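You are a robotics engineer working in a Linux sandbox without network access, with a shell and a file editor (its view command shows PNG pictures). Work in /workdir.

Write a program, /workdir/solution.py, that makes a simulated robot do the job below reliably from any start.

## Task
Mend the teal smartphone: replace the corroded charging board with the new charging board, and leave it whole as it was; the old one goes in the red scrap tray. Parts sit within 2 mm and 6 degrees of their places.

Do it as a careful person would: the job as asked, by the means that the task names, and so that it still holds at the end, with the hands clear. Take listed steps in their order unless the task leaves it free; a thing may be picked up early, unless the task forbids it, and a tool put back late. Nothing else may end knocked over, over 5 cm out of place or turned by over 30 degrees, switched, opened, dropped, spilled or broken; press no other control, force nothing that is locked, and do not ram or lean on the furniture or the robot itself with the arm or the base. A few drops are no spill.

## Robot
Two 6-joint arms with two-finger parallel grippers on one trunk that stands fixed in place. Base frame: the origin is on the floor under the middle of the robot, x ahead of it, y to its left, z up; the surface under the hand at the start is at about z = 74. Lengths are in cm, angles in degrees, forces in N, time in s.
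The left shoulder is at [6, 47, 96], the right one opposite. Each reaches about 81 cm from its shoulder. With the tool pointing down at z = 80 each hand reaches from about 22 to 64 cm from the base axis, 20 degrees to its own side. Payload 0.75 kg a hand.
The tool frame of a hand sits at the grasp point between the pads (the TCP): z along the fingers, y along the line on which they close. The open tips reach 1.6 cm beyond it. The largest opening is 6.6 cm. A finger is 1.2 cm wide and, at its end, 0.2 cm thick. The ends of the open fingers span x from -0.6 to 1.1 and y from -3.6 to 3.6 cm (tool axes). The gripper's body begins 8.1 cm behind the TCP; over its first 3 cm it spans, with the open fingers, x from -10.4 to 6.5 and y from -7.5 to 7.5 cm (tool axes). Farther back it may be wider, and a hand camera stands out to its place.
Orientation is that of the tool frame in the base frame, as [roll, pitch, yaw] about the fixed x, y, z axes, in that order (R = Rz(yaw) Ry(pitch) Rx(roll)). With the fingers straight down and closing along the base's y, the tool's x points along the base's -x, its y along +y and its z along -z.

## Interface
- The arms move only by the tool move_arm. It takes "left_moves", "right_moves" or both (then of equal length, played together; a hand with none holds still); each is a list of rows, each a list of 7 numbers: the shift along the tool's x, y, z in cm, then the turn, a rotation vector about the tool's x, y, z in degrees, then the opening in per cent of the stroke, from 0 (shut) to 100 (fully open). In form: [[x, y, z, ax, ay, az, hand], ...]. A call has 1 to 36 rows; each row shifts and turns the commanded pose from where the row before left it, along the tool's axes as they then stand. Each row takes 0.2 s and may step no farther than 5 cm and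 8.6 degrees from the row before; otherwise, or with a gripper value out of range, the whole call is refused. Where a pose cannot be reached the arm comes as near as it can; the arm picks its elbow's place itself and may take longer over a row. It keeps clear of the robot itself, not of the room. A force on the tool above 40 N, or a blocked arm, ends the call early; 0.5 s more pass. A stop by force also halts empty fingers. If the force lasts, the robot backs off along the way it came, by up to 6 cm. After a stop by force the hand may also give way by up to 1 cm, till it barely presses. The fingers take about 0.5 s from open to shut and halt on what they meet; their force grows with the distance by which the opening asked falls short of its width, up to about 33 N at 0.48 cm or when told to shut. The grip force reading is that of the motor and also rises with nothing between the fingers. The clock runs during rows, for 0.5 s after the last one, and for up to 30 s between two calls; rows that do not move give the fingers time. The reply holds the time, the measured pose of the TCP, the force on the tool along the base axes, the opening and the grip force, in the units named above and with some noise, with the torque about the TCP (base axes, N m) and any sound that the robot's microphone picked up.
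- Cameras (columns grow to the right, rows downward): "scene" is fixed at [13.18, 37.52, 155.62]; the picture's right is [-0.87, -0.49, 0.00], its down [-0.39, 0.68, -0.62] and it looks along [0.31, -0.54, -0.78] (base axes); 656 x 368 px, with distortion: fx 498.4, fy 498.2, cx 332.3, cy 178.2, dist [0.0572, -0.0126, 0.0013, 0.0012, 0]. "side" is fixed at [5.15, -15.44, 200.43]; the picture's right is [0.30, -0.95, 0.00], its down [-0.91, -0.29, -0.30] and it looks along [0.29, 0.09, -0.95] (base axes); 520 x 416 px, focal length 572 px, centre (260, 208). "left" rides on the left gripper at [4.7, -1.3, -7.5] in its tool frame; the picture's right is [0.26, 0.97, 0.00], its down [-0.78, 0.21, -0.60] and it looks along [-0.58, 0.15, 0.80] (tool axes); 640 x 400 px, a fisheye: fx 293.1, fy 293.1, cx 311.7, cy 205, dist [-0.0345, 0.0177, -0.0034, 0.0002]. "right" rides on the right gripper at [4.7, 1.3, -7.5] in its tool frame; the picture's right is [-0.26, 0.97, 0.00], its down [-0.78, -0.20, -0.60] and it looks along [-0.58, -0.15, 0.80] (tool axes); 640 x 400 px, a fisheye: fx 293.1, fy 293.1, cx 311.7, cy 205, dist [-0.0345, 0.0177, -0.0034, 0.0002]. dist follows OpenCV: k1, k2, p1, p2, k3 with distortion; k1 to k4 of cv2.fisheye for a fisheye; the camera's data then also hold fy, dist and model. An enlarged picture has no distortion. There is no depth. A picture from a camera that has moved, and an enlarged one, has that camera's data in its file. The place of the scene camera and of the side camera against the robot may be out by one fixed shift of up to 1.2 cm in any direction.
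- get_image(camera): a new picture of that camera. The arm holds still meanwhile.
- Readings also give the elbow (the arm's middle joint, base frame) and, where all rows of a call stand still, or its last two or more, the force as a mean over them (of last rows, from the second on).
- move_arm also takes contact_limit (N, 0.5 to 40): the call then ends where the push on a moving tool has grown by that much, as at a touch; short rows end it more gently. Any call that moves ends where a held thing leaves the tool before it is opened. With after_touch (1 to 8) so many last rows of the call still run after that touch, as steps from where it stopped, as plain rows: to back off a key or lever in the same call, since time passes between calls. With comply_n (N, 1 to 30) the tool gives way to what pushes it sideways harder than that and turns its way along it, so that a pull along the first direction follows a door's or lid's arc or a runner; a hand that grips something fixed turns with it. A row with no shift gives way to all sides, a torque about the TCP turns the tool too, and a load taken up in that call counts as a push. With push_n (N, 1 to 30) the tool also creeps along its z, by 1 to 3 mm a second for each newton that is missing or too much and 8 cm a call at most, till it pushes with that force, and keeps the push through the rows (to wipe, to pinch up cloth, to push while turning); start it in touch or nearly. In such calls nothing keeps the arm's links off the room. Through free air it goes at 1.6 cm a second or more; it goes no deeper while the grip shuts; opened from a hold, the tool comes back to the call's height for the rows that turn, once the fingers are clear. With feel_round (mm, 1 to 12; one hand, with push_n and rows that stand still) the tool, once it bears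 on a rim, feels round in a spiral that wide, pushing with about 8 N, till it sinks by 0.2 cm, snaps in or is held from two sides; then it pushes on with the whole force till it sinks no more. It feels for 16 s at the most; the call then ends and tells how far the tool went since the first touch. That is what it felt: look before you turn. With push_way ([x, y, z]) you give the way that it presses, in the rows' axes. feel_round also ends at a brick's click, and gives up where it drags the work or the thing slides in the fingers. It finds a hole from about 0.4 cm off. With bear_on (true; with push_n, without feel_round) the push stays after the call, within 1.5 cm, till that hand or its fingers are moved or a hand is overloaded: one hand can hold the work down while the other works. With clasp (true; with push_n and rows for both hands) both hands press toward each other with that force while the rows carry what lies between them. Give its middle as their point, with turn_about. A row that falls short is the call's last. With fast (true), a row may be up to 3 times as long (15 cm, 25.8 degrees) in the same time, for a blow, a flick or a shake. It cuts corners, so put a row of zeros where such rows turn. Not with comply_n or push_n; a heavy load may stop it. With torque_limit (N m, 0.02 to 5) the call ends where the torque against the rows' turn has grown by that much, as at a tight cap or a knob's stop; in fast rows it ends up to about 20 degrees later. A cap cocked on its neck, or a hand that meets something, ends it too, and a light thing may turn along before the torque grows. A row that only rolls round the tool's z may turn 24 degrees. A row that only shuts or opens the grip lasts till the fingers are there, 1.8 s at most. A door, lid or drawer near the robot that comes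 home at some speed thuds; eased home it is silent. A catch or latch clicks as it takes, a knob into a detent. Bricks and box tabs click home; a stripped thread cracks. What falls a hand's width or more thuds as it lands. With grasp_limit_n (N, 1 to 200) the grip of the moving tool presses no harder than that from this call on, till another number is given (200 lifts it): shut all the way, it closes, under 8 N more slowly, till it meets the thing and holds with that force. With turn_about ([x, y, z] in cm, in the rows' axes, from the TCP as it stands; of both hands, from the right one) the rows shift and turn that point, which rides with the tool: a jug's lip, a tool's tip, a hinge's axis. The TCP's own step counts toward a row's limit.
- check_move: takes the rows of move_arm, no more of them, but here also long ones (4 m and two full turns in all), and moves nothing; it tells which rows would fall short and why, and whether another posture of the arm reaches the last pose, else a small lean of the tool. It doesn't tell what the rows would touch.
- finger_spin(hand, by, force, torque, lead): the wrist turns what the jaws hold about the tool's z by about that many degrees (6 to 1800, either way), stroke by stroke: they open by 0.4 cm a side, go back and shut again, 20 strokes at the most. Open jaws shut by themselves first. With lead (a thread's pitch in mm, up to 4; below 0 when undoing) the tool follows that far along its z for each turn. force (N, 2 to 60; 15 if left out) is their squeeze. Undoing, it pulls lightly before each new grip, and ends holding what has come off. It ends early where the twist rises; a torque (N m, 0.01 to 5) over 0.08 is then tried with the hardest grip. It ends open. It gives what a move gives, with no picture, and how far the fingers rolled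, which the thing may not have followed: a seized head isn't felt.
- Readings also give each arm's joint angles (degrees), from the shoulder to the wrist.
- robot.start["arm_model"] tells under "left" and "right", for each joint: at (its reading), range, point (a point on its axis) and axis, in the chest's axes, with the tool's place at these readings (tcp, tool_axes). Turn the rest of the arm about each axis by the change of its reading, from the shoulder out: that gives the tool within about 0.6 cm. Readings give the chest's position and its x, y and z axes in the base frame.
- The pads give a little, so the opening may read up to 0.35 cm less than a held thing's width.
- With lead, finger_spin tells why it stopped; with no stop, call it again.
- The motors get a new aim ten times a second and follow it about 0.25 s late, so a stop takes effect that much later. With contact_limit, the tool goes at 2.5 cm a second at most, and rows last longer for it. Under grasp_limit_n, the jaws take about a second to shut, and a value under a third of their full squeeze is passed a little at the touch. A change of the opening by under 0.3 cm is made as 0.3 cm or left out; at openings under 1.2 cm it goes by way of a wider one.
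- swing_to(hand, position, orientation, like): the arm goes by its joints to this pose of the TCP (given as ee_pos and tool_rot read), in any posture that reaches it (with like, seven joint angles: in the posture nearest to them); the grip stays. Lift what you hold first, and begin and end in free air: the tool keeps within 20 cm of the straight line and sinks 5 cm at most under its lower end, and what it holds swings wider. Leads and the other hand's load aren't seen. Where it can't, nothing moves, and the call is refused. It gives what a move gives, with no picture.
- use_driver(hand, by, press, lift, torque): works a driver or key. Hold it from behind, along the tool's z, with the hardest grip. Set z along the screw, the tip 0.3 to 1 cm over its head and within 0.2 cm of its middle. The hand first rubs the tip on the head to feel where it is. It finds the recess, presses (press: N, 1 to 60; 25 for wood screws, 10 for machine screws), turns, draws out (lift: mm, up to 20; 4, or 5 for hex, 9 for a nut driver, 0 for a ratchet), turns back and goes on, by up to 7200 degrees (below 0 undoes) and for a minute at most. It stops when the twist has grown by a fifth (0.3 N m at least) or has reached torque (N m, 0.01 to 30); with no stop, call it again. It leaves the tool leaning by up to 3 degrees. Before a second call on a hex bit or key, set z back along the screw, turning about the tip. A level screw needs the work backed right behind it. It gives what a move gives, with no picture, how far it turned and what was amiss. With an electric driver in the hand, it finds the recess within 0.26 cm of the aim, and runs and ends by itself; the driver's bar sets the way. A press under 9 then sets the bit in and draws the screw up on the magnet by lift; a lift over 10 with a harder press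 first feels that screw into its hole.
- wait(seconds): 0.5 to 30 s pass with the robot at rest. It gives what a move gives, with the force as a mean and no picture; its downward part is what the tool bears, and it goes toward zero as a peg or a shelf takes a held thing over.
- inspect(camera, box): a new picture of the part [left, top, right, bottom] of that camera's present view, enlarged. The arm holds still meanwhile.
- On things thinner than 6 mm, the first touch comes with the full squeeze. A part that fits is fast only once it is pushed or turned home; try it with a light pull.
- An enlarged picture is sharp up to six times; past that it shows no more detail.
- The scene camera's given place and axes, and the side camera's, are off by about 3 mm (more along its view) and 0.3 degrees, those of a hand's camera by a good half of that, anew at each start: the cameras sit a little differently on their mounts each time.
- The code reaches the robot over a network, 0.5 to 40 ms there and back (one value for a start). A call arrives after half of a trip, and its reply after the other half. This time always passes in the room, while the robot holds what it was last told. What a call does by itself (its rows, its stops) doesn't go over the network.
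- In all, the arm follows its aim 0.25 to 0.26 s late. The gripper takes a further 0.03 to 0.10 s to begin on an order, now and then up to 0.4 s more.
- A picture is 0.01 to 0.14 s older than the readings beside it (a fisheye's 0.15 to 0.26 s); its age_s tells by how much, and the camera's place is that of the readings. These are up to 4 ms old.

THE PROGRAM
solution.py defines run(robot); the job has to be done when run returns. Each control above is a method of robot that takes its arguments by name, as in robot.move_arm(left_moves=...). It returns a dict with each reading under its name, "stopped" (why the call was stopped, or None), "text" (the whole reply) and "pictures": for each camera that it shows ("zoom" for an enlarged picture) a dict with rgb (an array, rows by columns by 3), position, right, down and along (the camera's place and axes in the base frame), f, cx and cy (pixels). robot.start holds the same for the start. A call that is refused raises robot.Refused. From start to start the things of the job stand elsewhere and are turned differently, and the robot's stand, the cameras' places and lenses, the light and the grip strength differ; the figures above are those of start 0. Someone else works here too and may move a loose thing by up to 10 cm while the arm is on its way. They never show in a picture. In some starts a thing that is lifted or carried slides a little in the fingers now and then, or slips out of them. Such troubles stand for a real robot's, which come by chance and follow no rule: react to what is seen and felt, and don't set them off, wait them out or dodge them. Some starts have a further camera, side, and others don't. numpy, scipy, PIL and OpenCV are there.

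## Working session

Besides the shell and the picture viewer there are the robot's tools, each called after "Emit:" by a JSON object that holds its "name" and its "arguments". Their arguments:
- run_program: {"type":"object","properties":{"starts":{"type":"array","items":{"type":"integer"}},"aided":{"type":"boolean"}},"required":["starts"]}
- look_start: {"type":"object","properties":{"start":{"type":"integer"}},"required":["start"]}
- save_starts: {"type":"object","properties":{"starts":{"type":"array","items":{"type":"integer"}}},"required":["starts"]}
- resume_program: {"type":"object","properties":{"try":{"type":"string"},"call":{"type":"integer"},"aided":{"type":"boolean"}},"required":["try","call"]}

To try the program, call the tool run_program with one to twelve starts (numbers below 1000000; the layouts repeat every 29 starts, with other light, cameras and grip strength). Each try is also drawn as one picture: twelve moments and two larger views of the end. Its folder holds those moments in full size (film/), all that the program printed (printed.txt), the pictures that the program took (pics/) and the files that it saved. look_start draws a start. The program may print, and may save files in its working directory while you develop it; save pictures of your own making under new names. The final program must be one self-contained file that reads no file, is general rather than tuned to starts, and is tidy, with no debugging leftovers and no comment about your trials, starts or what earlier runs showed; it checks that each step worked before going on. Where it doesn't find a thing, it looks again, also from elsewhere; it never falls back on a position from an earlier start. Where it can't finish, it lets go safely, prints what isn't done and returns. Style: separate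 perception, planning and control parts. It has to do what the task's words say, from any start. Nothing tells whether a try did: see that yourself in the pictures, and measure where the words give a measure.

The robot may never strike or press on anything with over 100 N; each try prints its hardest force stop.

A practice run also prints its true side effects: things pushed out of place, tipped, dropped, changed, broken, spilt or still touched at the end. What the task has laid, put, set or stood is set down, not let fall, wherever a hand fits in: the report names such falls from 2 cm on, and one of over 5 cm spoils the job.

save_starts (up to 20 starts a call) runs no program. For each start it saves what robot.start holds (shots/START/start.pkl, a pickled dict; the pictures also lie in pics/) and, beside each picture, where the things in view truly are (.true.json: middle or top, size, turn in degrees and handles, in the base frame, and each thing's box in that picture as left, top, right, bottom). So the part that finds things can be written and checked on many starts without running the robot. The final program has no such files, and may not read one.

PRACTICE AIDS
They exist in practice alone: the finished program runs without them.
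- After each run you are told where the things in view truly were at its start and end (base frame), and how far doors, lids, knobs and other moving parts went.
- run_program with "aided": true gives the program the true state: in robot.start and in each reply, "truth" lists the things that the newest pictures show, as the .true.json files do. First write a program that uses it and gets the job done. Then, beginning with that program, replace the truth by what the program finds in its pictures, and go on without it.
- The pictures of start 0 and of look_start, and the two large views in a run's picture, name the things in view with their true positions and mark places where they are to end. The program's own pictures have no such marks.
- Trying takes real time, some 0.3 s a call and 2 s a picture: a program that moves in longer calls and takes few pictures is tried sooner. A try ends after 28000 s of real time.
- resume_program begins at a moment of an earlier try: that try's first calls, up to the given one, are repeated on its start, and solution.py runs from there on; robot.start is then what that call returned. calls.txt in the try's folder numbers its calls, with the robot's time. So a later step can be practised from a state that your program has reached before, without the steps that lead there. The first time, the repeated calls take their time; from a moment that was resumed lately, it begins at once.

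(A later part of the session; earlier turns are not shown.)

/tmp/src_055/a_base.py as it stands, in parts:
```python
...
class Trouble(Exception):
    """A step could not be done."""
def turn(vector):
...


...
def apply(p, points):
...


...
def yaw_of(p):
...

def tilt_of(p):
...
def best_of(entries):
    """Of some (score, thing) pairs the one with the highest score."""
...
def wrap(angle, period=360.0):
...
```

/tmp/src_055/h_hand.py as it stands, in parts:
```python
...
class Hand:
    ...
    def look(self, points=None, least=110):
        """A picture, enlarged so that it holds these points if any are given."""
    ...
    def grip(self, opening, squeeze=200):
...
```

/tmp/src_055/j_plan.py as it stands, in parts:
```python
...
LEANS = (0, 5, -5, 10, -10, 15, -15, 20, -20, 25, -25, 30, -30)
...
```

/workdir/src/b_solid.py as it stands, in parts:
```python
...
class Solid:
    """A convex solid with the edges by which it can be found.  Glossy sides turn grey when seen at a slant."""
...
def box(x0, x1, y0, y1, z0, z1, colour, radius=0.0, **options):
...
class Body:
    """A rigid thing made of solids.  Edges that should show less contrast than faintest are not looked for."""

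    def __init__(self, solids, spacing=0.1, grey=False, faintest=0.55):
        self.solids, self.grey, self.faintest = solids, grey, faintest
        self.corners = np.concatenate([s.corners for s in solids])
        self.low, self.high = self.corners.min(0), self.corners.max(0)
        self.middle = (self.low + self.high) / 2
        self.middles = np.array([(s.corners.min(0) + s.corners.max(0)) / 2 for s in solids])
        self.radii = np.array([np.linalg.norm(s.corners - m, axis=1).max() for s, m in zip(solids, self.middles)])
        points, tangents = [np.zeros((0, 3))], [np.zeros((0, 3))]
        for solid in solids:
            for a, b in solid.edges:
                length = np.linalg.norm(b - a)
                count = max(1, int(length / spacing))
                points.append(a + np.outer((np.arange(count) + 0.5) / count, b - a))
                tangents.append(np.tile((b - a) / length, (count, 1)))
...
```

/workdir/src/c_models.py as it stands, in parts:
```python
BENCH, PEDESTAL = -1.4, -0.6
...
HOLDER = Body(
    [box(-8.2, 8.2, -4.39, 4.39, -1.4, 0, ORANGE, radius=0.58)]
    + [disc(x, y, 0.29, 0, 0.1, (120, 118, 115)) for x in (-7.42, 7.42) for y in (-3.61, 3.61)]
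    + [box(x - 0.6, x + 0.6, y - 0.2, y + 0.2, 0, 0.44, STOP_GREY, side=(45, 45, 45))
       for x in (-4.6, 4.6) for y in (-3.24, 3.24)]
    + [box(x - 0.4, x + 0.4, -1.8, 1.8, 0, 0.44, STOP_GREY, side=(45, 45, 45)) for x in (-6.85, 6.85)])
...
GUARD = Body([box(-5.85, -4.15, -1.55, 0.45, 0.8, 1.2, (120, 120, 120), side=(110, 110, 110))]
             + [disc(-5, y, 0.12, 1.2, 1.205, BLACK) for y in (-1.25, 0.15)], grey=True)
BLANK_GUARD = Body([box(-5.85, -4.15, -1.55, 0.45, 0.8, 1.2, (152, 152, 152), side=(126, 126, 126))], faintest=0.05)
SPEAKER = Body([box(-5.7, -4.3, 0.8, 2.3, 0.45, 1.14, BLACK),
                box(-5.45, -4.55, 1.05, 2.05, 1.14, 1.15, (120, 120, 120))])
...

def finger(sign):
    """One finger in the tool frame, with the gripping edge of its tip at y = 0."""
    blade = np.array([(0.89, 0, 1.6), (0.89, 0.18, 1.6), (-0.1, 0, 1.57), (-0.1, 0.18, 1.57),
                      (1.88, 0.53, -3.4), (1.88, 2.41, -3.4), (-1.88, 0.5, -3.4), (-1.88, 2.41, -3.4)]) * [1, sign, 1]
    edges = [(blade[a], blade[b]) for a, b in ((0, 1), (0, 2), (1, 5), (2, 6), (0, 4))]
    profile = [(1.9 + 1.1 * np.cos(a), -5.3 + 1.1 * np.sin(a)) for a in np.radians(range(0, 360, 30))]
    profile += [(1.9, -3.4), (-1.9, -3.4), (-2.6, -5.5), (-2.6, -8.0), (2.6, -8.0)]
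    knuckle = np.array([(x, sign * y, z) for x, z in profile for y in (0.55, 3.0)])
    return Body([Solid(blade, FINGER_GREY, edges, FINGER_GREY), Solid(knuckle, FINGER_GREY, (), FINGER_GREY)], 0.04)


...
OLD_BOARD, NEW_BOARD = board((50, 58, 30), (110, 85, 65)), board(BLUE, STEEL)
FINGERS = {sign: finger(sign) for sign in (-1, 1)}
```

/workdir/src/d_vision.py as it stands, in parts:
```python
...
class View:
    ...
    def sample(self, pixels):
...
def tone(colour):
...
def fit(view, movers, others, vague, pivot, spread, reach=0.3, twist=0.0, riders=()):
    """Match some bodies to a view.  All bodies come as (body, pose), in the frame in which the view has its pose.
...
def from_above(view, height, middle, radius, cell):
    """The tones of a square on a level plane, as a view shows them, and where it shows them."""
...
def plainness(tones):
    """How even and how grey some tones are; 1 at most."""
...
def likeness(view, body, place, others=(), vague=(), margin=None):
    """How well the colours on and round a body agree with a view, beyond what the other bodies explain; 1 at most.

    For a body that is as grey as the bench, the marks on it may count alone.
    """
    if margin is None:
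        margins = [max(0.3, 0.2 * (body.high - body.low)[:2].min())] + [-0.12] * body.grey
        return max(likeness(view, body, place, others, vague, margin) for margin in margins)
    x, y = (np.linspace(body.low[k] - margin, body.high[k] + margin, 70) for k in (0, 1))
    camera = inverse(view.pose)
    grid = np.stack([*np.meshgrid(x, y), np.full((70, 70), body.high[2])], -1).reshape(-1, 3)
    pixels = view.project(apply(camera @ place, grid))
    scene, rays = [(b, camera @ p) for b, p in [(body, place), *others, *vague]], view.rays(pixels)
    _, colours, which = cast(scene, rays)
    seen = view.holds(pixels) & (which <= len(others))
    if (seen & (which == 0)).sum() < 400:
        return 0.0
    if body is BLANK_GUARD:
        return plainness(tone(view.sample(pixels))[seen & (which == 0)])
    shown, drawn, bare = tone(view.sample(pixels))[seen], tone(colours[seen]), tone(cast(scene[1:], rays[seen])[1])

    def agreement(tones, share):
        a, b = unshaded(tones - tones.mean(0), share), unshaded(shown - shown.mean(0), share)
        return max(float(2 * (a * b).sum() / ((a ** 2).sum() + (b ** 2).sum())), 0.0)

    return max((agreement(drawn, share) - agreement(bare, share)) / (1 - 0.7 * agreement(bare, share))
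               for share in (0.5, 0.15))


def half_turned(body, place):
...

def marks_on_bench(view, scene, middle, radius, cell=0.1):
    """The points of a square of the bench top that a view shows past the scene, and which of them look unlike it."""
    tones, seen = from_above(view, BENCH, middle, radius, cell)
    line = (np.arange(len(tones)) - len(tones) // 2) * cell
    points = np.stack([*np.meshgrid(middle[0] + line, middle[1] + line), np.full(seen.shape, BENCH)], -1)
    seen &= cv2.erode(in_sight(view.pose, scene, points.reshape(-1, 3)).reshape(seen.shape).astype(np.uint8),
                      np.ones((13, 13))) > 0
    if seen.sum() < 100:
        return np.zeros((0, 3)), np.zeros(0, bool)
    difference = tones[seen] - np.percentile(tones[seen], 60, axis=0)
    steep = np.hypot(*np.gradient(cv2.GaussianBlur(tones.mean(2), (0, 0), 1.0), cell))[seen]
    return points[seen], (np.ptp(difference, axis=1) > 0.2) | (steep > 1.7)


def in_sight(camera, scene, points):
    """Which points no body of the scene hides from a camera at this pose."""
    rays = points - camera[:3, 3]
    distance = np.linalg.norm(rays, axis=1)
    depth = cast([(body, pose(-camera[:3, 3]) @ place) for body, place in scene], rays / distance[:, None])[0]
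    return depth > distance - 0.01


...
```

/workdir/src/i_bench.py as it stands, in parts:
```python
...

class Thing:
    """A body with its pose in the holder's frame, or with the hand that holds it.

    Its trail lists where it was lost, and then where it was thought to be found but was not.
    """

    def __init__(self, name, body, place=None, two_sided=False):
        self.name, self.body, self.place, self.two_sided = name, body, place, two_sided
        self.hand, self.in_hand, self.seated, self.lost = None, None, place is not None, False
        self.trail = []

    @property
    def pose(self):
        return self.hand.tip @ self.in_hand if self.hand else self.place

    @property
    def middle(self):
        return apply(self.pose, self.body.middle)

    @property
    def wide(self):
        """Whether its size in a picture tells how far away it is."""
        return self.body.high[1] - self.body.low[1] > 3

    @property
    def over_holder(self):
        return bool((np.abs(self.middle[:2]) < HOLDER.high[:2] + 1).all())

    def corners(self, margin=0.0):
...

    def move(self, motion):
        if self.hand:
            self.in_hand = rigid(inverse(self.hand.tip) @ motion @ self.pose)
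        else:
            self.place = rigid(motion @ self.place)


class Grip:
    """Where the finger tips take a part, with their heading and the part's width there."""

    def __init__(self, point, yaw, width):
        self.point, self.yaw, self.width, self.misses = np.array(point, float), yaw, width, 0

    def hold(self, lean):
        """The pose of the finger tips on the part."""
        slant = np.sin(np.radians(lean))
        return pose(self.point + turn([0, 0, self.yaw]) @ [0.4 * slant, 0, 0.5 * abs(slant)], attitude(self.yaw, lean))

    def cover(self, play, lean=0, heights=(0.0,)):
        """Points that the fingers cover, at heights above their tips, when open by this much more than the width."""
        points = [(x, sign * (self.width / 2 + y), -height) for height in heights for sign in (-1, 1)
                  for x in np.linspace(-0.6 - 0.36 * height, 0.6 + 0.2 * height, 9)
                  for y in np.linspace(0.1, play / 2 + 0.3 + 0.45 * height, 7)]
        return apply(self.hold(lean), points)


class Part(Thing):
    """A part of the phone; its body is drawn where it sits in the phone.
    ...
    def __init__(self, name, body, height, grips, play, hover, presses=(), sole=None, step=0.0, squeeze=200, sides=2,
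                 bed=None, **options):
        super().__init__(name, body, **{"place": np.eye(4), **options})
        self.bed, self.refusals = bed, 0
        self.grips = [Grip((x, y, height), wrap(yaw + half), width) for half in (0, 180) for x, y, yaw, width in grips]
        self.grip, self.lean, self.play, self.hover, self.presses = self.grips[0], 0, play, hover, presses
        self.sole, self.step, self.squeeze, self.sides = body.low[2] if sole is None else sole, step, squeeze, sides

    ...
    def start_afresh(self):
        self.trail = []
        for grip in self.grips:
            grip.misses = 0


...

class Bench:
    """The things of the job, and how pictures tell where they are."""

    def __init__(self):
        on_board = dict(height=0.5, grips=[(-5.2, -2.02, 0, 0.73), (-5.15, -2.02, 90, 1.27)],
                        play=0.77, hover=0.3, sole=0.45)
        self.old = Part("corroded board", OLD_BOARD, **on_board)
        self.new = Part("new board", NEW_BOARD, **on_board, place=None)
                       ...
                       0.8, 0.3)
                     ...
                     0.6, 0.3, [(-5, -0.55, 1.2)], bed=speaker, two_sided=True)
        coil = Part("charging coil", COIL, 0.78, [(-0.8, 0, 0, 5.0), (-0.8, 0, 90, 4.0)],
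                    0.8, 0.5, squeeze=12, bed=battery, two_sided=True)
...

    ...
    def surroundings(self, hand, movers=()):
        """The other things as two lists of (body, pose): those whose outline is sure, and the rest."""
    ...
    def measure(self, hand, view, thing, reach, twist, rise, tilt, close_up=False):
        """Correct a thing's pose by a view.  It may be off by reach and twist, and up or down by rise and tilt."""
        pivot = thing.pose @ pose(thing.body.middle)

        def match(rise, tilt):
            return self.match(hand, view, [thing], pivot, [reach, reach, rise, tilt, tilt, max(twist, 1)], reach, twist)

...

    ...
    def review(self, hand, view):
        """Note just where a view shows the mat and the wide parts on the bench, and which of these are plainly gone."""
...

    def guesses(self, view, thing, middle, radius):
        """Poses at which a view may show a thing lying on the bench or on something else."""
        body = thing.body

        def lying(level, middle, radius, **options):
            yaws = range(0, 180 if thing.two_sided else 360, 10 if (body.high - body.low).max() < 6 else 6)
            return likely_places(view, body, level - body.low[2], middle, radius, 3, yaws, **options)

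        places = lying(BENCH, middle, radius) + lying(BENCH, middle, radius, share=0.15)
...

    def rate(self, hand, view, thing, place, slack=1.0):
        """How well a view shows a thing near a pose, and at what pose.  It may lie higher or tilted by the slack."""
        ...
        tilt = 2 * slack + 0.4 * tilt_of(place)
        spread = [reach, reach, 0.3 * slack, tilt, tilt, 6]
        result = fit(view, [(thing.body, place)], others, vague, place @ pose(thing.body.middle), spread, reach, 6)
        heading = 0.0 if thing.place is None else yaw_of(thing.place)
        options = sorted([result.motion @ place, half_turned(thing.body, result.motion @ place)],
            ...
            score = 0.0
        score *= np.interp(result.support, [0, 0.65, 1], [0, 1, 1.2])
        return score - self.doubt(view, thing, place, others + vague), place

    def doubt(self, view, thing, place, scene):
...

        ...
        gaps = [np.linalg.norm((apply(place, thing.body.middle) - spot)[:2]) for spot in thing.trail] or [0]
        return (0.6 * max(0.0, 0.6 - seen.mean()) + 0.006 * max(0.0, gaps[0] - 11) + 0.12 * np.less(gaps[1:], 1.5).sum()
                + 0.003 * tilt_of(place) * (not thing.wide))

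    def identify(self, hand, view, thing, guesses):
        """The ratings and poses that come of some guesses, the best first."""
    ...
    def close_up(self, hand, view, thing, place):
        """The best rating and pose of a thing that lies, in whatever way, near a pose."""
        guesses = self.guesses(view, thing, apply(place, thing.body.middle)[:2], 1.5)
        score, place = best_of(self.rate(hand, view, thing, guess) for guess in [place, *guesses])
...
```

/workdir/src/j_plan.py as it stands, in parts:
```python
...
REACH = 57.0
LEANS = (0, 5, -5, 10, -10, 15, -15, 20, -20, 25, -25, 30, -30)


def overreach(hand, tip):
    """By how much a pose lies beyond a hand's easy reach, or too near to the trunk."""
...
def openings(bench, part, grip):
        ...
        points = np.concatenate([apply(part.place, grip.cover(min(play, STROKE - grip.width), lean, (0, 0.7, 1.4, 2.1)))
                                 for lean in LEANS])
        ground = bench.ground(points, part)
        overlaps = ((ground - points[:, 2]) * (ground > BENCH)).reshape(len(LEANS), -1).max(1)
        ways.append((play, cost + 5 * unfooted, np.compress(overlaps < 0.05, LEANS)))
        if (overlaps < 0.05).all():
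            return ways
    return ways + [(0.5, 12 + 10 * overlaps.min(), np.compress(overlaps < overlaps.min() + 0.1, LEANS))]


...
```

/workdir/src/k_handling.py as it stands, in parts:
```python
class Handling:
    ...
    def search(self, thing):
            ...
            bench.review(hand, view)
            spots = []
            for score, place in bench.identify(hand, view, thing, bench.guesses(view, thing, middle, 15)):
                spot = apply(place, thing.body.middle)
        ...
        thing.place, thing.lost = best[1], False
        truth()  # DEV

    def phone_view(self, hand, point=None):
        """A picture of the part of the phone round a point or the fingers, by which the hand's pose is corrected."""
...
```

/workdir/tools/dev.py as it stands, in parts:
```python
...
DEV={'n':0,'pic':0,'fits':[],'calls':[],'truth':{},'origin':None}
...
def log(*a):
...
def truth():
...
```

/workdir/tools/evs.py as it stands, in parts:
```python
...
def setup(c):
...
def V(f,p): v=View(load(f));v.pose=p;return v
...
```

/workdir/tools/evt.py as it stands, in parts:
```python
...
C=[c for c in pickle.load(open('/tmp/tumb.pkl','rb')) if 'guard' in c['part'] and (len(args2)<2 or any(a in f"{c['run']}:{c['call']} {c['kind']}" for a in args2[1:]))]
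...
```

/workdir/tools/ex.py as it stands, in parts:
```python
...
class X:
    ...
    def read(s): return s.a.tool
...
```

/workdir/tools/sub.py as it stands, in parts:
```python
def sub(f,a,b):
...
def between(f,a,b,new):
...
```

View /workdir/view/a.png

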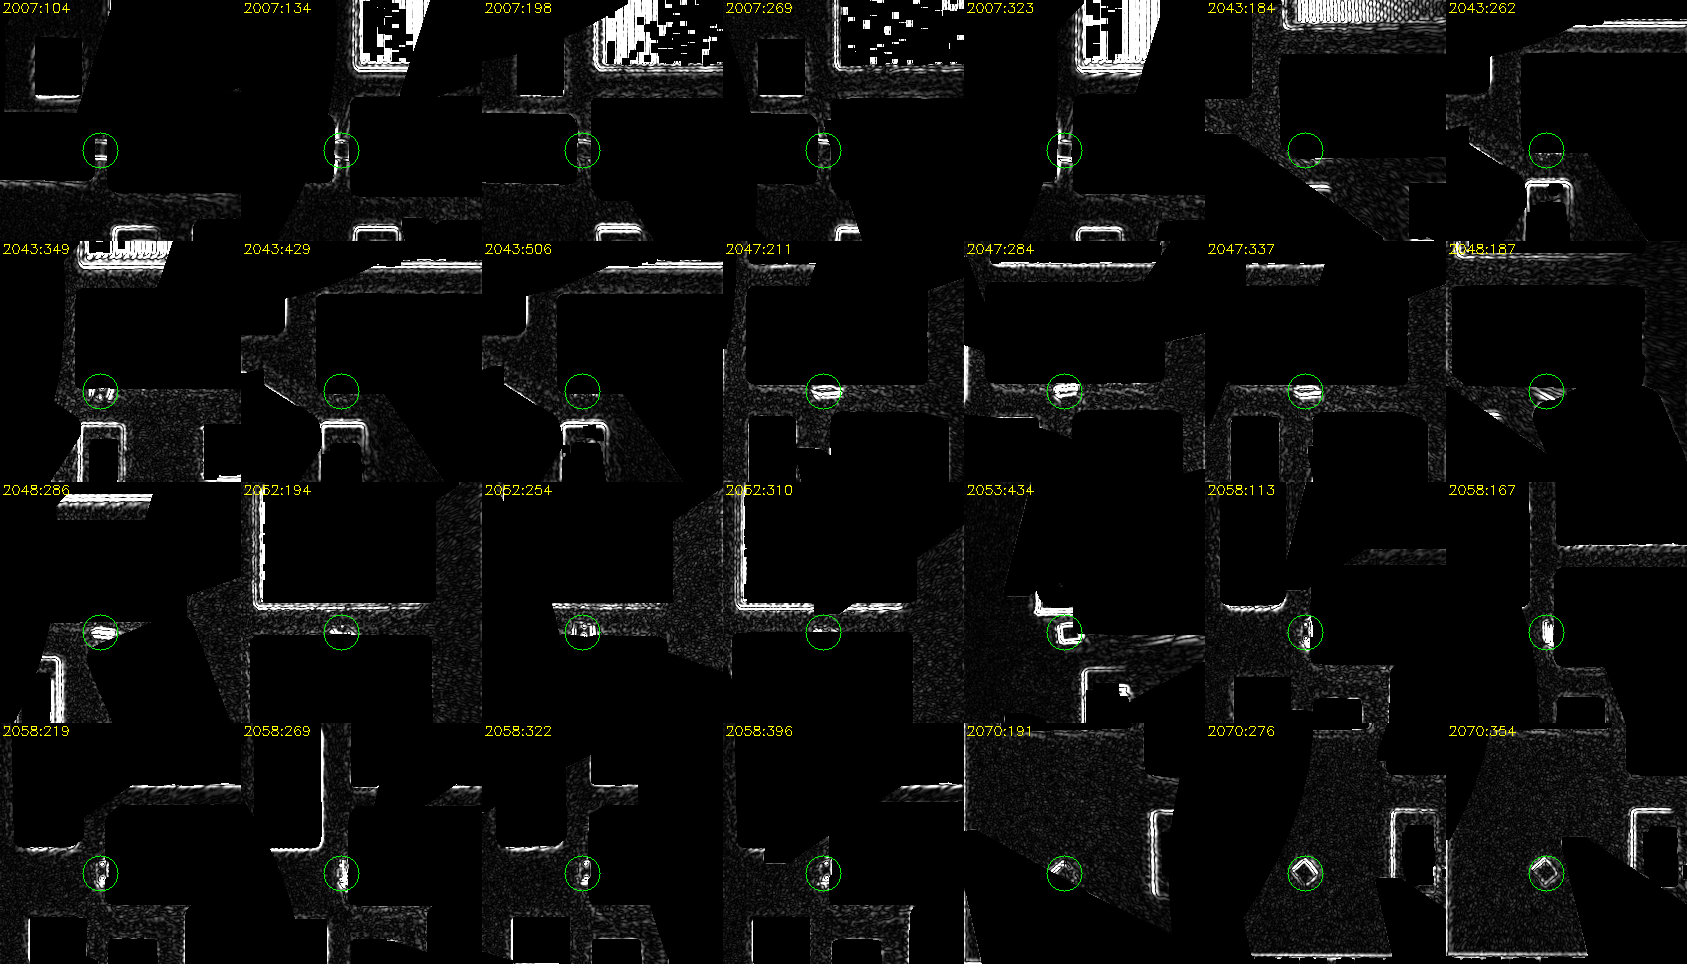

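```bash
cd /workdir; python3 - <<'E'
exec(open('tools/sub.py').read())
between('d_vision.py','def marks_on_bench','def in_sight','''def open_bench(view, scene, middle, radius, margin):
    """The points of a square of the bench top, a millimetre apart, their tones, and which are seen past the scene."""
    tones, seen = from_above(view, BENCH, middle, radius, 0.1)
    line = (np.arange(len(tones)) - len(tones) // 2) * 0.1
    points = np.stack([*np.meshgrid(middle[0] + line, middle[1] + line), np.full(seen.shape, BENCH)], -1)
    seen &= in_sight(view.pose, scene, points.reshape(-1, 3)).reshape(seen.shape)
    return points, tones, cv2.erode(seen.astype(np.uint8), np.ones((2 * round(10 * margin) + 1,) * 2)) > 0


def marks_on_bench(view, scene, middle, radius):
    """The points of a square of the bench top that a view shows past the scene, and which of them look unlike it."""
    points, tones, seen = open_bench(view, scene, middle, radius, 0.6)
    if seen.sum() < 100:
        return np.zeros((0, 3)), np.zeros(0, bool)
    difference = tones[seen] - np.percentile(tones[seen], 60, axis=0)
    steep = np.hypot(*np.gradient(cv2.GaussianBlur(tones.mean(2), (0, 0), 1.0), 0.1))[seen]
    return points[seen], (np.ptp(difference, axis=1) > 0.2) | (steep > 1.7)


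def specks_on_bench(view, scene, middle, radius):
    """The points of the bench top at which a view shows small grey things that are not in the scene, plainest first."""
    points, tones, seen = open_bench(view, scene, middle, radius, 0.3)
    seen &= cv2.dilate(np.ptp(tones, axis=2), np.ones((7, 7))) < 0.3
    sharp = seen * np.clip(np.abs(cv2.Laplacian(cv2.GaussianBlur(tones.mean(2), (0, 0), 1.0), -1)) - 0.008, 0, 0.03)
    busy = cv2.GaussianBlur(sharp, (0, 0), 7) - 1.5 * cv2.GaussianBlur(sharp, (0, 0), 20)
    peaks = (busy == cv2.dilate(busy, np.ones((25, 25)))) & (busy > 0.001)
    return points[peaks][np.argsort(-busy[peaks])]


''')
sub('d_vision.py','''        return plainness(tone(view.sample(pixels))[seen & (which == 0)])
''','''        outlined = fit(view, [(body, place)], others, vague, place, [0.01] * 6, 0.1).support
        return outlined * plainness(tone(view.sample(pixels))[seen & (which == 0)])
''')
sub('i_bench.py','''    def move(self, motion):''','''    @property
    def tumbled(self):
        """Whether it is known by its outline alone, as it lies on its face or stands on its edge."""
        return self.body is BLANK_GUARD

    def pivot(self, place):
        """The frame in which a pose of it is corrected: along its face, unless it stands on its edge."""
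        return pose(apply(place, self.body.middle), place[:3, :3] if self.hand or tilt_of(place) < 40 else None)

    def move(self, motion):''')
sub('i_bench.py','''        pivot = thing.pose @ pose(thing.body.middle)

        def match(rise, tilt):''','''        pivot = thing.pivot(thing.pose)

        def match(rise, tilt):''')
sub('i_bench.py','''    def guesses(self, view, thing, middle, radius):
        """Poses at which a view may show a thing lying on the bench or on something else."""
        body = thing.body
''','''    def guesses(self, view, thing, middle, radius):
        """Poses at which a view may show a thing lying on the bench or on something else."""
        body = thing.body
        if thing.tumbled:
            scene = sum(self.surroundings(None, [thing]), [])
            specks = specks_on_bench(view, scene, middle, radius)[:3] if radius > 2 else [np.r_[middle, BENCH + 0.6]]
            return [place for speck in specks for place in tumbled_poses(body, view.pose[:3, 3], speck)]
''')
sub('i_bench.py','''class Bench:''','''def tumbled_poses(body, eye, point):
    """Poses in which a plate seen at a point may lie flat, stand on an edge, or lean on the holder."""
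    def stand(heading, slope, spin):
        place = pose(rotation=turn([0, 0, heading]) @ turn([0, -slope, 0]) @ turn([0, 0, spin])) @ pose(-body.middle)
        height = BENCH - apply(place, body.corners)[:, 2].min()
        return pose(eye + (point - eye) * (height - eye[2]) / (point[2] - eye[2])) @ place

    gaps = np.abs(point[:2]) - HOLDER.high[:2]
    inward = 90 * gaps.argmax() + 180 * (point[gaps.argmax()] > 0)
    places = [stand(heading, 0, 0) for heading in range(0, 180, 20)]
    places += [stand(inward + heading, 90, spin) for heading in range(-80, 90, 20) for spin in (0, 90)]
    return places + [stand(inward, slope, spin) for slope in (53, 68) for spin in (0, 90) if gaps.max() < 2.5]


class Bench:''')
sub('i_bench.py','''        spread = [reach, reach, 0.3 * slack, tilt, tilt, 6]
        result = fit(view, [(thing.body, place)], others, vague, place @ pose(thing.body.middle), spread, reach, 6)
''','''        spread = [1.0, 1.0, 0.1 * slack, 2, 2, 10] if thing.tumbled else [reach, reach, 0.3 * slack, tilt, tilt, 6]
        result = fit(view, [(thing.body, place)], others, vague, thing.pivot(place), spread, spread[0], spread[5])
''')
sub('i_bench.py','0.003 * tilt_of(place) * (not thing.wide))','0.003 * tilt_of(place) * (not thing.wide and not thing.tumbled))')
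E
cat > tools/evu.py <<'E'
"""evu.py K/N [filter] : the search for a tumbled guard in recorded views"""
import sys;args3=sys.argv[1:];sys.argv=sys.argv[:1]
exec(open('/workdir/tools/evt.py').read())
k,n=map(int,args3[0].split('/'));C=[c for c in C if len(args3)<2 or any(a in f"{c['run']}:{c['call']} {c['kind']}" for a in args3[1:])]
for c in C[k::n]:
    B,part,h=setup(c);part.body=BLANK_GUARD;v=V(c['file'],c['pose']);t0=time.time();tc=c['centre']
    if c['kind']=='inspect': R=sorted((B.rate(h,v,part,g) for g in B.guesses(v,part,tc[:2]+[.3,-.2],1.5)),key=lambda e:-e[0])
    else:
        B.review(h,v);sr=B.surroundings;B.surroundings=lambda hand,m=():sr(h,m);R=B.identify(h,v,part,B.guesses(v,part,v.pose[:2,3]+[6,0],15))
    f=lambda e:f"{e[0]:.2f} t{tilt_of(e[1]):.0f} {(apply(e[1],part.body.middle)-tc).round(1)+0}" if e else '-'
    near=lambda e:np.linalg.norm((apply(e[1],part.body.middle)-tc)[:2])<1.5
    right=lambda e:near(e) and abs(tilt_of(e[1])-c['tilt']%180)<12
    print(c['run'][-4:],c['call'],c['kind'][:3],c['tilt'],f"d{c['dist']:.0f} right",f(next(filter(right,R),None)),'| stance',f(next((e for e in R if near(e) and not right(e)),None)),'| false',f(next((e for e in R if not near(e)),None)),f'{time.time()-t0:.0f}s',flush=True)
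E
export OMP_NUM_THREADS=1 OPENBLAS_NUM_THREADS=1; python3 tools/evu.py 0/2 inspect > /tmp/a.txt 2>&1 & python3 tools/evu.py 0/7 get_image > /tmp/b.txt 2>&1; wait; cat /tmp/a.txt /tmp/b.txt
```

```text
2007 235 ins 180 d21 right 0.86 t0 [0. 0. 0.] | stance 0.68 t91 [-0.8 -0.9  0.8] | false 0.09 t90 [ 0.  -1.5  0.8] 1s
2007 311 ins 180 d21 right 0.96 t0 [0. 0. 0.] | stance 0.90 t90 [ 0.  -0.5  0.8] | false - 1s
2043 227 ins 52 d18 right 0.94 t53 [-0.2 -0.2 -0.1] | stance 0.72 t0 [-0.3 -0.2 -0.7] | false -0.25 t0 [ 1.2 -1.  -0.7] 1s
2043 273 ins 52 d20 right 0.06 t52 [-0.1 -0.3  0. ] | stance 0.22 t0 [ 0.2 -0.2 -0.7] | false -0.36 t90 [ 1.3 -1.   0.1] 1s
2043 286 ins 52 d22 right 0.58 t53 [-0.1  0.1  0. ] | stance 1.04 t90 [-0.2  0.1 -0.1] | false - 1s
2043 302 ins 52 d17 right 1.00 t55 [-0.1  0.   0. ] | stance 0.86 t1 [ 0.1 -0.1 -0.7] | false - 2s
2043 340 ins 52 d17 right 1.00 t52 [0.1 0.2 0. ] | stance 0.96 t0 [ 0.   0.  -0.7] | false -1.49 t91 [ 1.5 -0.7  0.1] 1s
2043 431 ins 52 d20 right 0.08 t52 [-0.1 -0.3  0. ] | stance 0.18 t0 [ 0.2 -0.2 -0.7] | false -0.22 t90 [ 1.3 -0.9  0.1] 1s
2043 494 ins 52 d21 right 0.94 t53 [-0.1 -0.1 -0.1] | stance 1.07 t90 [-0.2  0.   0.1] | false - 1s
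2043 517 ins 52 d18 right 0.64 t54 [0.  0.1 0. ] | stance 0.64 t68 [ 0.  -0.2  0.1] | false - 1s
2043 559 ins 52 d18 right 0.63 t54 [-0.1  0.   0. ] | stance 0.70 t68 [-0.2  0.2  0.1] | false - 2s
2047 295 ins 90 d29 right 0.72 t90 [-0.3 -0.4  0.2] | stance 0.63 t0 [ 0.6 -0.7 -0.6] | false - 1s
2048 228 ins 90 d23 right 0.57 t90 [-0.1 -0.5  0. ] | stance 0.91 t53 [ 0.3 -0.9 -0.2] | false - 2s
2048 326 ins 90 d19 right 0.57 t90 [-0.4 -0.3 -0.1] | stance 0.24 t0 [-0.4 -0.4 -0.8] | false - 1s
2053 416 ins 180 d24 right 0.77 t1 [-0.2  0.3 -0.1] | stance 0.23 t90 [-0.7  0.1  0.8] | false -0.75 t0 [ 1.4 -0.9  0. ] 2s
2070 278 ins 180 d19 right 0.73 t1 [0. 0. 0.] | stance 0.23 t90 [ 0.4 -0.7  0.6] | false - 1s
2007 104 get 180 d21 right 1.19 t0 [ 0.1 -0.1  0. ] | stance 0.90 t53 [-0.3 -0.1  0.7] | false 0.58 t0 [2.5 8.7 0. ] 4s
2007 131 get 180 d26 right - | stance - | false 0.67 t90 [ 2.7 -8.3  0.7] 4s
2007 178 get 180 d22 right - | stance - | false 0.59 t0 [ 2.2 -9.2  0. ] 5s
2007 233 get 180 d21 right 0.80 t0 [ 0.2 -0.2  0. ] | stance 0.96 t90 [ 0.1 -0.5  0.8] | false 0.69 t0 [  6.4 -26.9   0. ] 5s
2007 299 get 180 d20 right 0.69 t0 [ 0.1 -0.2  0. ] | stance 0.79 t53 [ 0.2 -0.2  0.6] | false 0.78 t90 [3.  7.2 0.7] 4s
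2043 109 get 52 d20 right 0.85 t53 [-0.1  0.1  0. ] | stance 0.74 t90 [ 0.2 -0.3  0.1] | false 0.56 t90 [ -1.8 -12.9   0. ] 5s
2043 197 get 52 d17 right 1.04 t53 [-0.1  0.   0. ] | stance 0.91 t90 [0.3 0.2 0.1] | false 0.19 t0 [ 1.6 -0.3 -0.7] 5s
2043 271 get 52 d20 right - | stance - | false 0.61 t90 [  8.6 -12.6   0. ] 5s
2043 349 get 52 d18 right 0.94 t53 [-0.1  0.   0. ] | stance 0.78 t90 [0.4 0.  0.1] | false 0.18 t90 [  5.9 -12.4   0. ] 5s
2043 420 get 52 d19 right - | stance - | false 0.66 t89 [ -5.5 -16.1   0. ] 5s
2043 490 get 52 d21 right 0.81 t53 [ 0.3 -0.2 -0.1] | stance 1.00 t90 [-0.2  0.1  0.1] | false 0.58 t0 [ 1.2 -1.2 -0.7] 5s
2043 564 get 52 d25 right - | stance - | false 0.32 t90 [ -1.2 -12.4   0. ] 4s
2047 230 get 90 d29 right - | stance - | false 0.88 t90 [-21.3  -7.7   0. ] 3s
2047 315 get 90 d30 right - | stance - | false 0.69 t90 [-25.8  18.4   0.2] 4s
2047 346 get 90 d29 right - | stance - | false 0.87 t90 [-25.4  -0.5   0.2] 4s
2048 217 get 90 d26 right 1.17 t91 [ 0.2 -0.1 -0.2] | stance 0.28 t0 [ 0.8  0.6 -0.8] | false 1.00 t90 [-15.9   1.4  -0.1] 4s
2048 286 get 90 d17 right 1.00 t91 [0.  0.1 0. ] | stance 0.27 t0 [ 0.8  0.9 -0.8] | false 0.57 t89 [-4.   7.8 -0.1] 5s
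2052 191 get 54 d18 right 0.71 t53 [ 0.2  0.  -0.1] | stance 0.69 t90 [0.6 0.  0.1] | false 1.20 t90 [-4.2 14.7 -0.1] 4s
2052 244 get 54 d18 right 0.74 t53 [-0.1 -0.1  0. ] | stance 0.77 t90 [-0.4  0.   0.1] | false 0.73 t0 [16.1 -8.4 -0.7] 4s
2052 299 get 54 d18 right 0.75 t53 [ 0.  -0.1  0. ] | stance 0.79 t0 [ 0.4  0.4 -0.7] | false 0.67 t90 [-4.9 13.7  0. ] 4s
2053 374 get 180 d19 right 0.50 t0 [ 0. -1.  0.] | stance 0.28 t53 [-0.2 -1.3  0.7] | false 0.99 t90 [-0.3 -1.7  0.8] 4s
2053 446 get 180 d20 right 0.99 t0 [0.3 0.  0. ] | stance 0.68 t53 [0.  0.2 0.6] | false 0.54 t90 [-2.5 -6.5  0.6] 4s
2058 119 get 90 d22 right 0.91 t90 [ 0.1 -0.1  0.1] | stance 0.89 t53 [ 0.  -0.1  0. ] | false 0.51 t90 [-6.3 -2.3  0. ] 5s
2058 170 get 90 d22 right 0.93 t90 [ 0.1 -0.1  0.1] | stance 0.82 t53 [-0.1 -0.1  0. ] | false 0.70 t0 [-3.3 -3.6 -0.6] 5s
2058 219 get 90 d22 right 0.96 t90 [ 0.1 -0.1  0.1] | stance 0.89 t68 [-0.2 -0.1  0.1] | false 0.51 t90 [-6.5 -2.1  0.2] 4s
2058 266 get 90 d22 right 1.00 t90 [ 0.1 -0.1  0.1] | stance 0.87 t53 [ 0.  -0.1  0. ] | false 0.54 t90 [-6.4 -2.1  0.2] 4s
2058 313 get 90 d22 right 0.95 t90 [ 0.  -0.1  0. ] | stance 0.94 t53 [-0.1 -0.1  0. ] | false 1.11 t91 [-12.5  -7.1   0.2] 5s
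2058 360 get 90 d21 right 0.91 t90 [ 0.1 -0.1  0.1] | stance 0.91 t53 [ 0.  -0.1  0. ] | false 0.92 t90 [-12.6  -6.8   0.2] 5s
2070 136 get 180 d22 right 0.82 t0 [-0.2 -0.2  0. ] | stance 0.84 t90 [-0.5 -0.7  0.8] | false 0.38 t90 [-9.2  7.4  0.8] 4s
2070 229 get 180 d20 right 0.82 t0 [ 0.2 -0.1  0. ] | stance 0.50 t90 [-0.4 -0.7  0.7] | false 0.53 t0 [ 9.7 -5.2  0. ] 3s
2070 287 get 180 d20 right 0.95 t0 [ 0.  -0.1  0. ] | stance 0.74 t90 [-0.4 -0.7  0.8] | false 0.67 t90 [  3.6 -21.4   0.6] 4s
2070 360 get 180 d19 right 0.94 t0 [-0.1  0.   0. ] | stance 0.50 t90 [-0.2 -0.8  0.8] | false 0.86 t90 [10.1 -6.5  0.6] 4s
```

```bash
cd /workdir; python3 - <<'E'
exec(open('tools/sub.py').read())
# shapes
sub('c_models.py','''BLANK_GUARD = Body([box(-5.85, -4.15, -1.55, 0.45, 0.8, 1.2, (152, 152, 152), side=(126, 126, 126))], faintest=0.05)
''','')
sub('c_models.py','''def finger(sign):''','''def blank(body, slope, spin):
    """A grey plate of a body's size without its marks, spun about its normal and then raised at its end toward x."""
    signs = np.array(list(itertools.product((-0.5, 0.5), repeat=3)))
    corners = signs * (body.high - body.low) @ (turn([0, -slope, 0]) @ turn([0, 0, spin])).T
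    corners += np.r_[body.middle[:2], body.low[2] - corners[:, 2].min()]
    edges = [(corners[a], corners[a + b]) for a in range(8) for b in (1, 2, 4) if not a & b]
    return Body([Solid(corners, (152, 152, 152), edges, (126, 126, 126))], faintest=0.05, slope=slope)


def finger(sign):''')
sub('c_models.py','''FINGERS = {''','''TUMBLED_GUARD = [blank(GUARD, 0, 0)] + [blank(GUARD, slope, spin) for slope in (53, 90) for spin in (0, 90)]
FINGERS = {''')
sub('b_solid.py','''    """A rigid thing made of solids.  Edges that should show less contrast than faintest are not looked for."""

    def __init__(self, solids, spacing=0.1, grey=False, faintest=0.55):
        self.solids, self.grey, self.faintest = solids, grey, faintest
''','''    """A rigid thing made of solids.  Edges that should show less contrast than faintest are not looked for.

    One with a slope is the bare outline of a plate that has tumbled: it lies on its face, leans, or stands on an edge.
    """

    def __init__(self, solids, spacing=0.1, grey=False, faintest=0.55, slope=None):
        self.solids, self.grey, self.faintest, self.slope = solids, grey, faintest, slope
''')
sub('d_vision.py','if body is BLANK_GUARD:','if body.slope is not None:')
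between('i_bench.py','''    @property
    def tumbled''','    def move(self, motion)','')
sub('i_bench.py','pivot = thing.pivot(thing.pose)','pivot = thing.pose @ pose(thing.body.middle)')
sub('i_bench.py','thing.pivot(place), spread, spread[0], spread[5])','pivot, spread, spread[0], spread[5])')
sub('i_bench.py','''        spread = [1.0, 1.0, 0.1''','''        pivot = place @ pose(thing.body.middle)
        spread = [1.0, 1.0, 0.1''')
sub('i_bench.py',' * (not thing.wide and not thing.tumbled))',' * (not thing.wide))')
sub('i_bench.py','''    Its trail lists where''','''    Its forms are the bodies as which it may be found, each with its grips.
    Its trail lists where''')
sub('i_bench.py','''        self.trail = []

    @property
    def pose''','''        self.forms, self.trail = {body: []}, []

    @property
    def tumbled(self):
        return self.body.slope is not None

    @property
    def pose''')
sub('i_bench.py','''    def __init__(self, point, yaw, width):
        self.point, self.yaw, self.width, self.misses = np.array(point, float), yaw, width, 0
''','''    def __init__(self, point, yaw, width, leans=LEANS):
        self.point, self.yaw, self.width, self.leans, self.misses = np.array(point, float), yaw, width, leans, 0
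''')
sub('i_bench.py','''part, with their heading and the part's width there."""''','''part, with their heading, the part's width there and the leans to try in turn."""''')
sub('i_bench.py','''class Thing:''','''LEANS = (0, 5, -5, 10, -10, 15, -15, 20, -20, 25, -25, 30, -30)


class Thing:''')
sub('j_plan.py','''LEANS = (0, 5, -5, 10, -10, 15, -15, 20, -20, 25, -25, 30, -30)
''','')
sub('i_bench.py','''        self.grips = [Grip((x, y, height), wrap(yaw + half), width) for half in (0, 180) for x, y, yaw, width in grips]
''','''        self.forms[body] = [Grip((x, y, height), wrap(yaw + half), width)
                            for half in (0, 180) for x, y, yaw, width in grips]
''')
sub('i_bench.py','''    @property
    def hold(self):''','''    @property
    def grips(self):
        return self.forms[self.body]

    @property
    def hold(self):''')
sub('i_bench.py','''        for grip in self.grips:
            grip.misses = 0
''','''        for grip in itertools.chain(*self.forms.values()):
            grip.misses = 0
''')
between('i_bench.py','def tumbled_poses','class Bench:','''def tumbled_grips(body):
    """Grips on a tumbled plate: near its foot if it is raised, else at its far end with the fingers leaning back."""
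    point = np.r_[body.middle[:2], body.low[2] + 0.16]
    if body.slope:
        return [Grip(point - [0.6 * np.cos(np.radians(body.slope)), 0, 0], yaw, 1.85) for yaw in (0, 180)]
    return [Grip(point + turn([0, 0, yaw]) @ [0.55, 0, 0], yaw, 1.85, sorted(LEANS)) for yaw in (-90, 90, 0, 180)]


def tumbled_places(body, eye, point):
    """Poses of a tumbled plate that is seen at a point.  If it is raised, it has tipped off the holder's edge."""
    level = BENCH + body.middle[2] - body.low[2]
    middle = eye + (point - eye) * (level - eye[2]) / (point[2] - eye[2])
    gaps = np.abs(middle[:2]) - HOLDER.high[:2]
    inward = 90 * gaps.argmax() + 180 * (middle[gaps.argmax()] > 0)
    headings = range(0, 180, 20) if body.slope == 0 else inward + np.array([-10, 10]) if gaps.max() < 3 else []
    return [pose(middle, yaw=heading) @ pose(-body.middle) for heading in headings]


''')
sub('i_bench.py','''        coil = Part(''','''        guard.forms.update({body: tumbled_grips(body) for body in TUMBLED_GUARD})
        coil = Part(''')
sub('i_bench.py','tumbled_poses(body, view','tumbled_places(body, view')
sub('i_bench.py','''            scene = sum(self.surroundings(None, [thing]), [])
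''','''            scene = sum(self.surroundings(hand, [thing]), [])
''')
sub('i_bench.py','def guesses(self, view,','def guesses(self, hand, view,')
sub('i_bench.py','self.guesses(view,','self.guesses(hand, view,')
# rating
between('i_bench.py','''        heading = 0.0 if thing.place is None''','''        score *= np.interp''','''        heading = yaw_of(place) if thing.tumbled else 0.0 if thing.place is None else yaw_of(thing.place)
        options = sorted([result.motion @ place, half_turned(thing.body, result.motion @ place)],
                         key=lambda option: abs(wrap(yaw_of(option) - heading)))
        score, place = best_of((likeness(view, thing.body, option, others, vague), option)
                               for option in (options[:1] if thing.two_sided else options))
        twin = {OLD_BOARD: NEW_BOARD, NEW_BOARD: OLD_BOARD, TUMBLED_GUARD[0]: GUARD}.get(thing.body)
        if twin and likeness(view, twin, place, others, vague) > (0.5 if thing.tumbled else score + 0.1):
            score = 0.0
''')
sub('i_bench.py','''        return (0.6 * max(0.0, 0.6 - seen.mean()) + 0.006 * max(0.0, gaps[0] - 11) + 0.12 * np.less(gaps[1:], 1.5).sum()
''','''        strayed = 0.25 + 0.03 * max(0.0, gaps[0] - 7) if thing.tumbled else 0.006 * max(0.0, gaps[0] - 11)
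        return (0.6 * max(0.0, 0.6 - seen.mean()) + strayed + 0.12 * np.less(gaps[1:], 1.5).sum()
''')
# search
between('k_handling.py','''            spots = []
            for score, place in bench.identify''','''        truth()  # DEV

    def phone_view''','''            spots, rated = [], []
            for thing.body in thing.forms:
                rated += [(score, place, apply(place, thing.corners(1.0))) for score, place in
                          bench.identify(hand, view, thing, bench.guesses(hand, view, thing, middle, 15))]
            for score, place, corners in sorted(rated, key=lambda entry: -entry[0]):
                new = all(np.linalg.norm((corners.mean(0) - spot)[:2]) > 1 for spot in spots)
                if new and score > 0.15 and best[0] < 0.62 and len(spots) < 3:
                    spots.append(corners.mean(0))
                    closer = hand.look(corners)
                    for thing.body in thing.forms:
                        rating, found = bench.close_up(hand, closer, thing, place)
                        best = best_of([best, (rating, (thing.body, found))])
                        log("search", thing.name, score, spots[-1], thing.body.slope, rating, found)  # DEV
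            if best[0] >= 0.62:
                break
        if best[1] is None:
            raise Trouble(f"the {thing.name} is not to be seen")
        (thing.body, thing.place), thing.lost = best[1], False
''')
sub('j_plan.py','''for lean in LEANS])''','''for lean in grip.leans])''')
sub('j_plan.py','reshape(len(LEANS), -1)','reshape(len(grip.leans), -1)')
sub('j_plan.py','np.compress(overlaps < 0.05, LEANS)','np.compress(overlaps < 0.05, grip.leans)')
sub('j_plan.py','overlaps.min() + 0.1, LEANS)','overlaps.min() + 0.1, grip.leans)')
E
grep -n "guesses(" src/*.py tools/*.py | cut -c1-140
```

```text
src/i_bench.py:304:    def guesses(self, hand, view, thing, middle, radius):
src/i_bench.py:371:        guesses = self.guesses(hand, view, thing, apply(place, thing.body.middle)[:2], 1.5)
src/k_handling.py:79:                          bench.identify(hand, view, thing, bench.guesses(hand, view, thing, middle, 15))]
tools/cand.py:11:    for g in [place,*B.guesses(v,part,apply(place,part.body.middle)[:2],1.5)]:
tools/evs.py:24:    mid=np.array(v.pose[:2,3])+[6,0];rs=B.identify(h,v,part,B.guesses(v,part,mid,15))
tools/evs.py:29:        s,p=B.close_up(h,v,part,place) if hasattr(B,'close_up') else best_of(B.rate(h,v,part,g) for g in [place,*B.guesses(v
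tools/evu.py:7:    if c['kind']=='inspect': R=sorted((B.rate(h,v,part,g) for g in B.guesses(v,part,tc[:2]+[.3,-.2],1.5)),key=lambda e:-e[0])
tools/evu.py:9:        B.review(h,v);sr=B.surroundings;B.surroundings=lambda hand,m=():sr(h,m);R=B.identify(h,v,part,B.guesses(v,part,v.pose
tools/srch.py:24:        mid=np.array(v.pose[:2,3])+[6,0];rs=B.identify(h,v,part,B.guesses(v,part,mid,15))
tools/srch.py:31:                s,p=best_of(B.rate(h,v,part,g) for g in B.guesses(v,part,sp[:2],1.5));out+=f" | close {s:.2f} {(apply(p,par
tools/srch.py:34:            for g in B.guesses(v,part,tc[:2],1.5):
tools/why.py:7:    s,p=B.close_up(h,v,part,place) if hasattr(B,'close_up') else best_of(B.rate(h,v,part,g) for g in [place,*B.guesses(v,part
```

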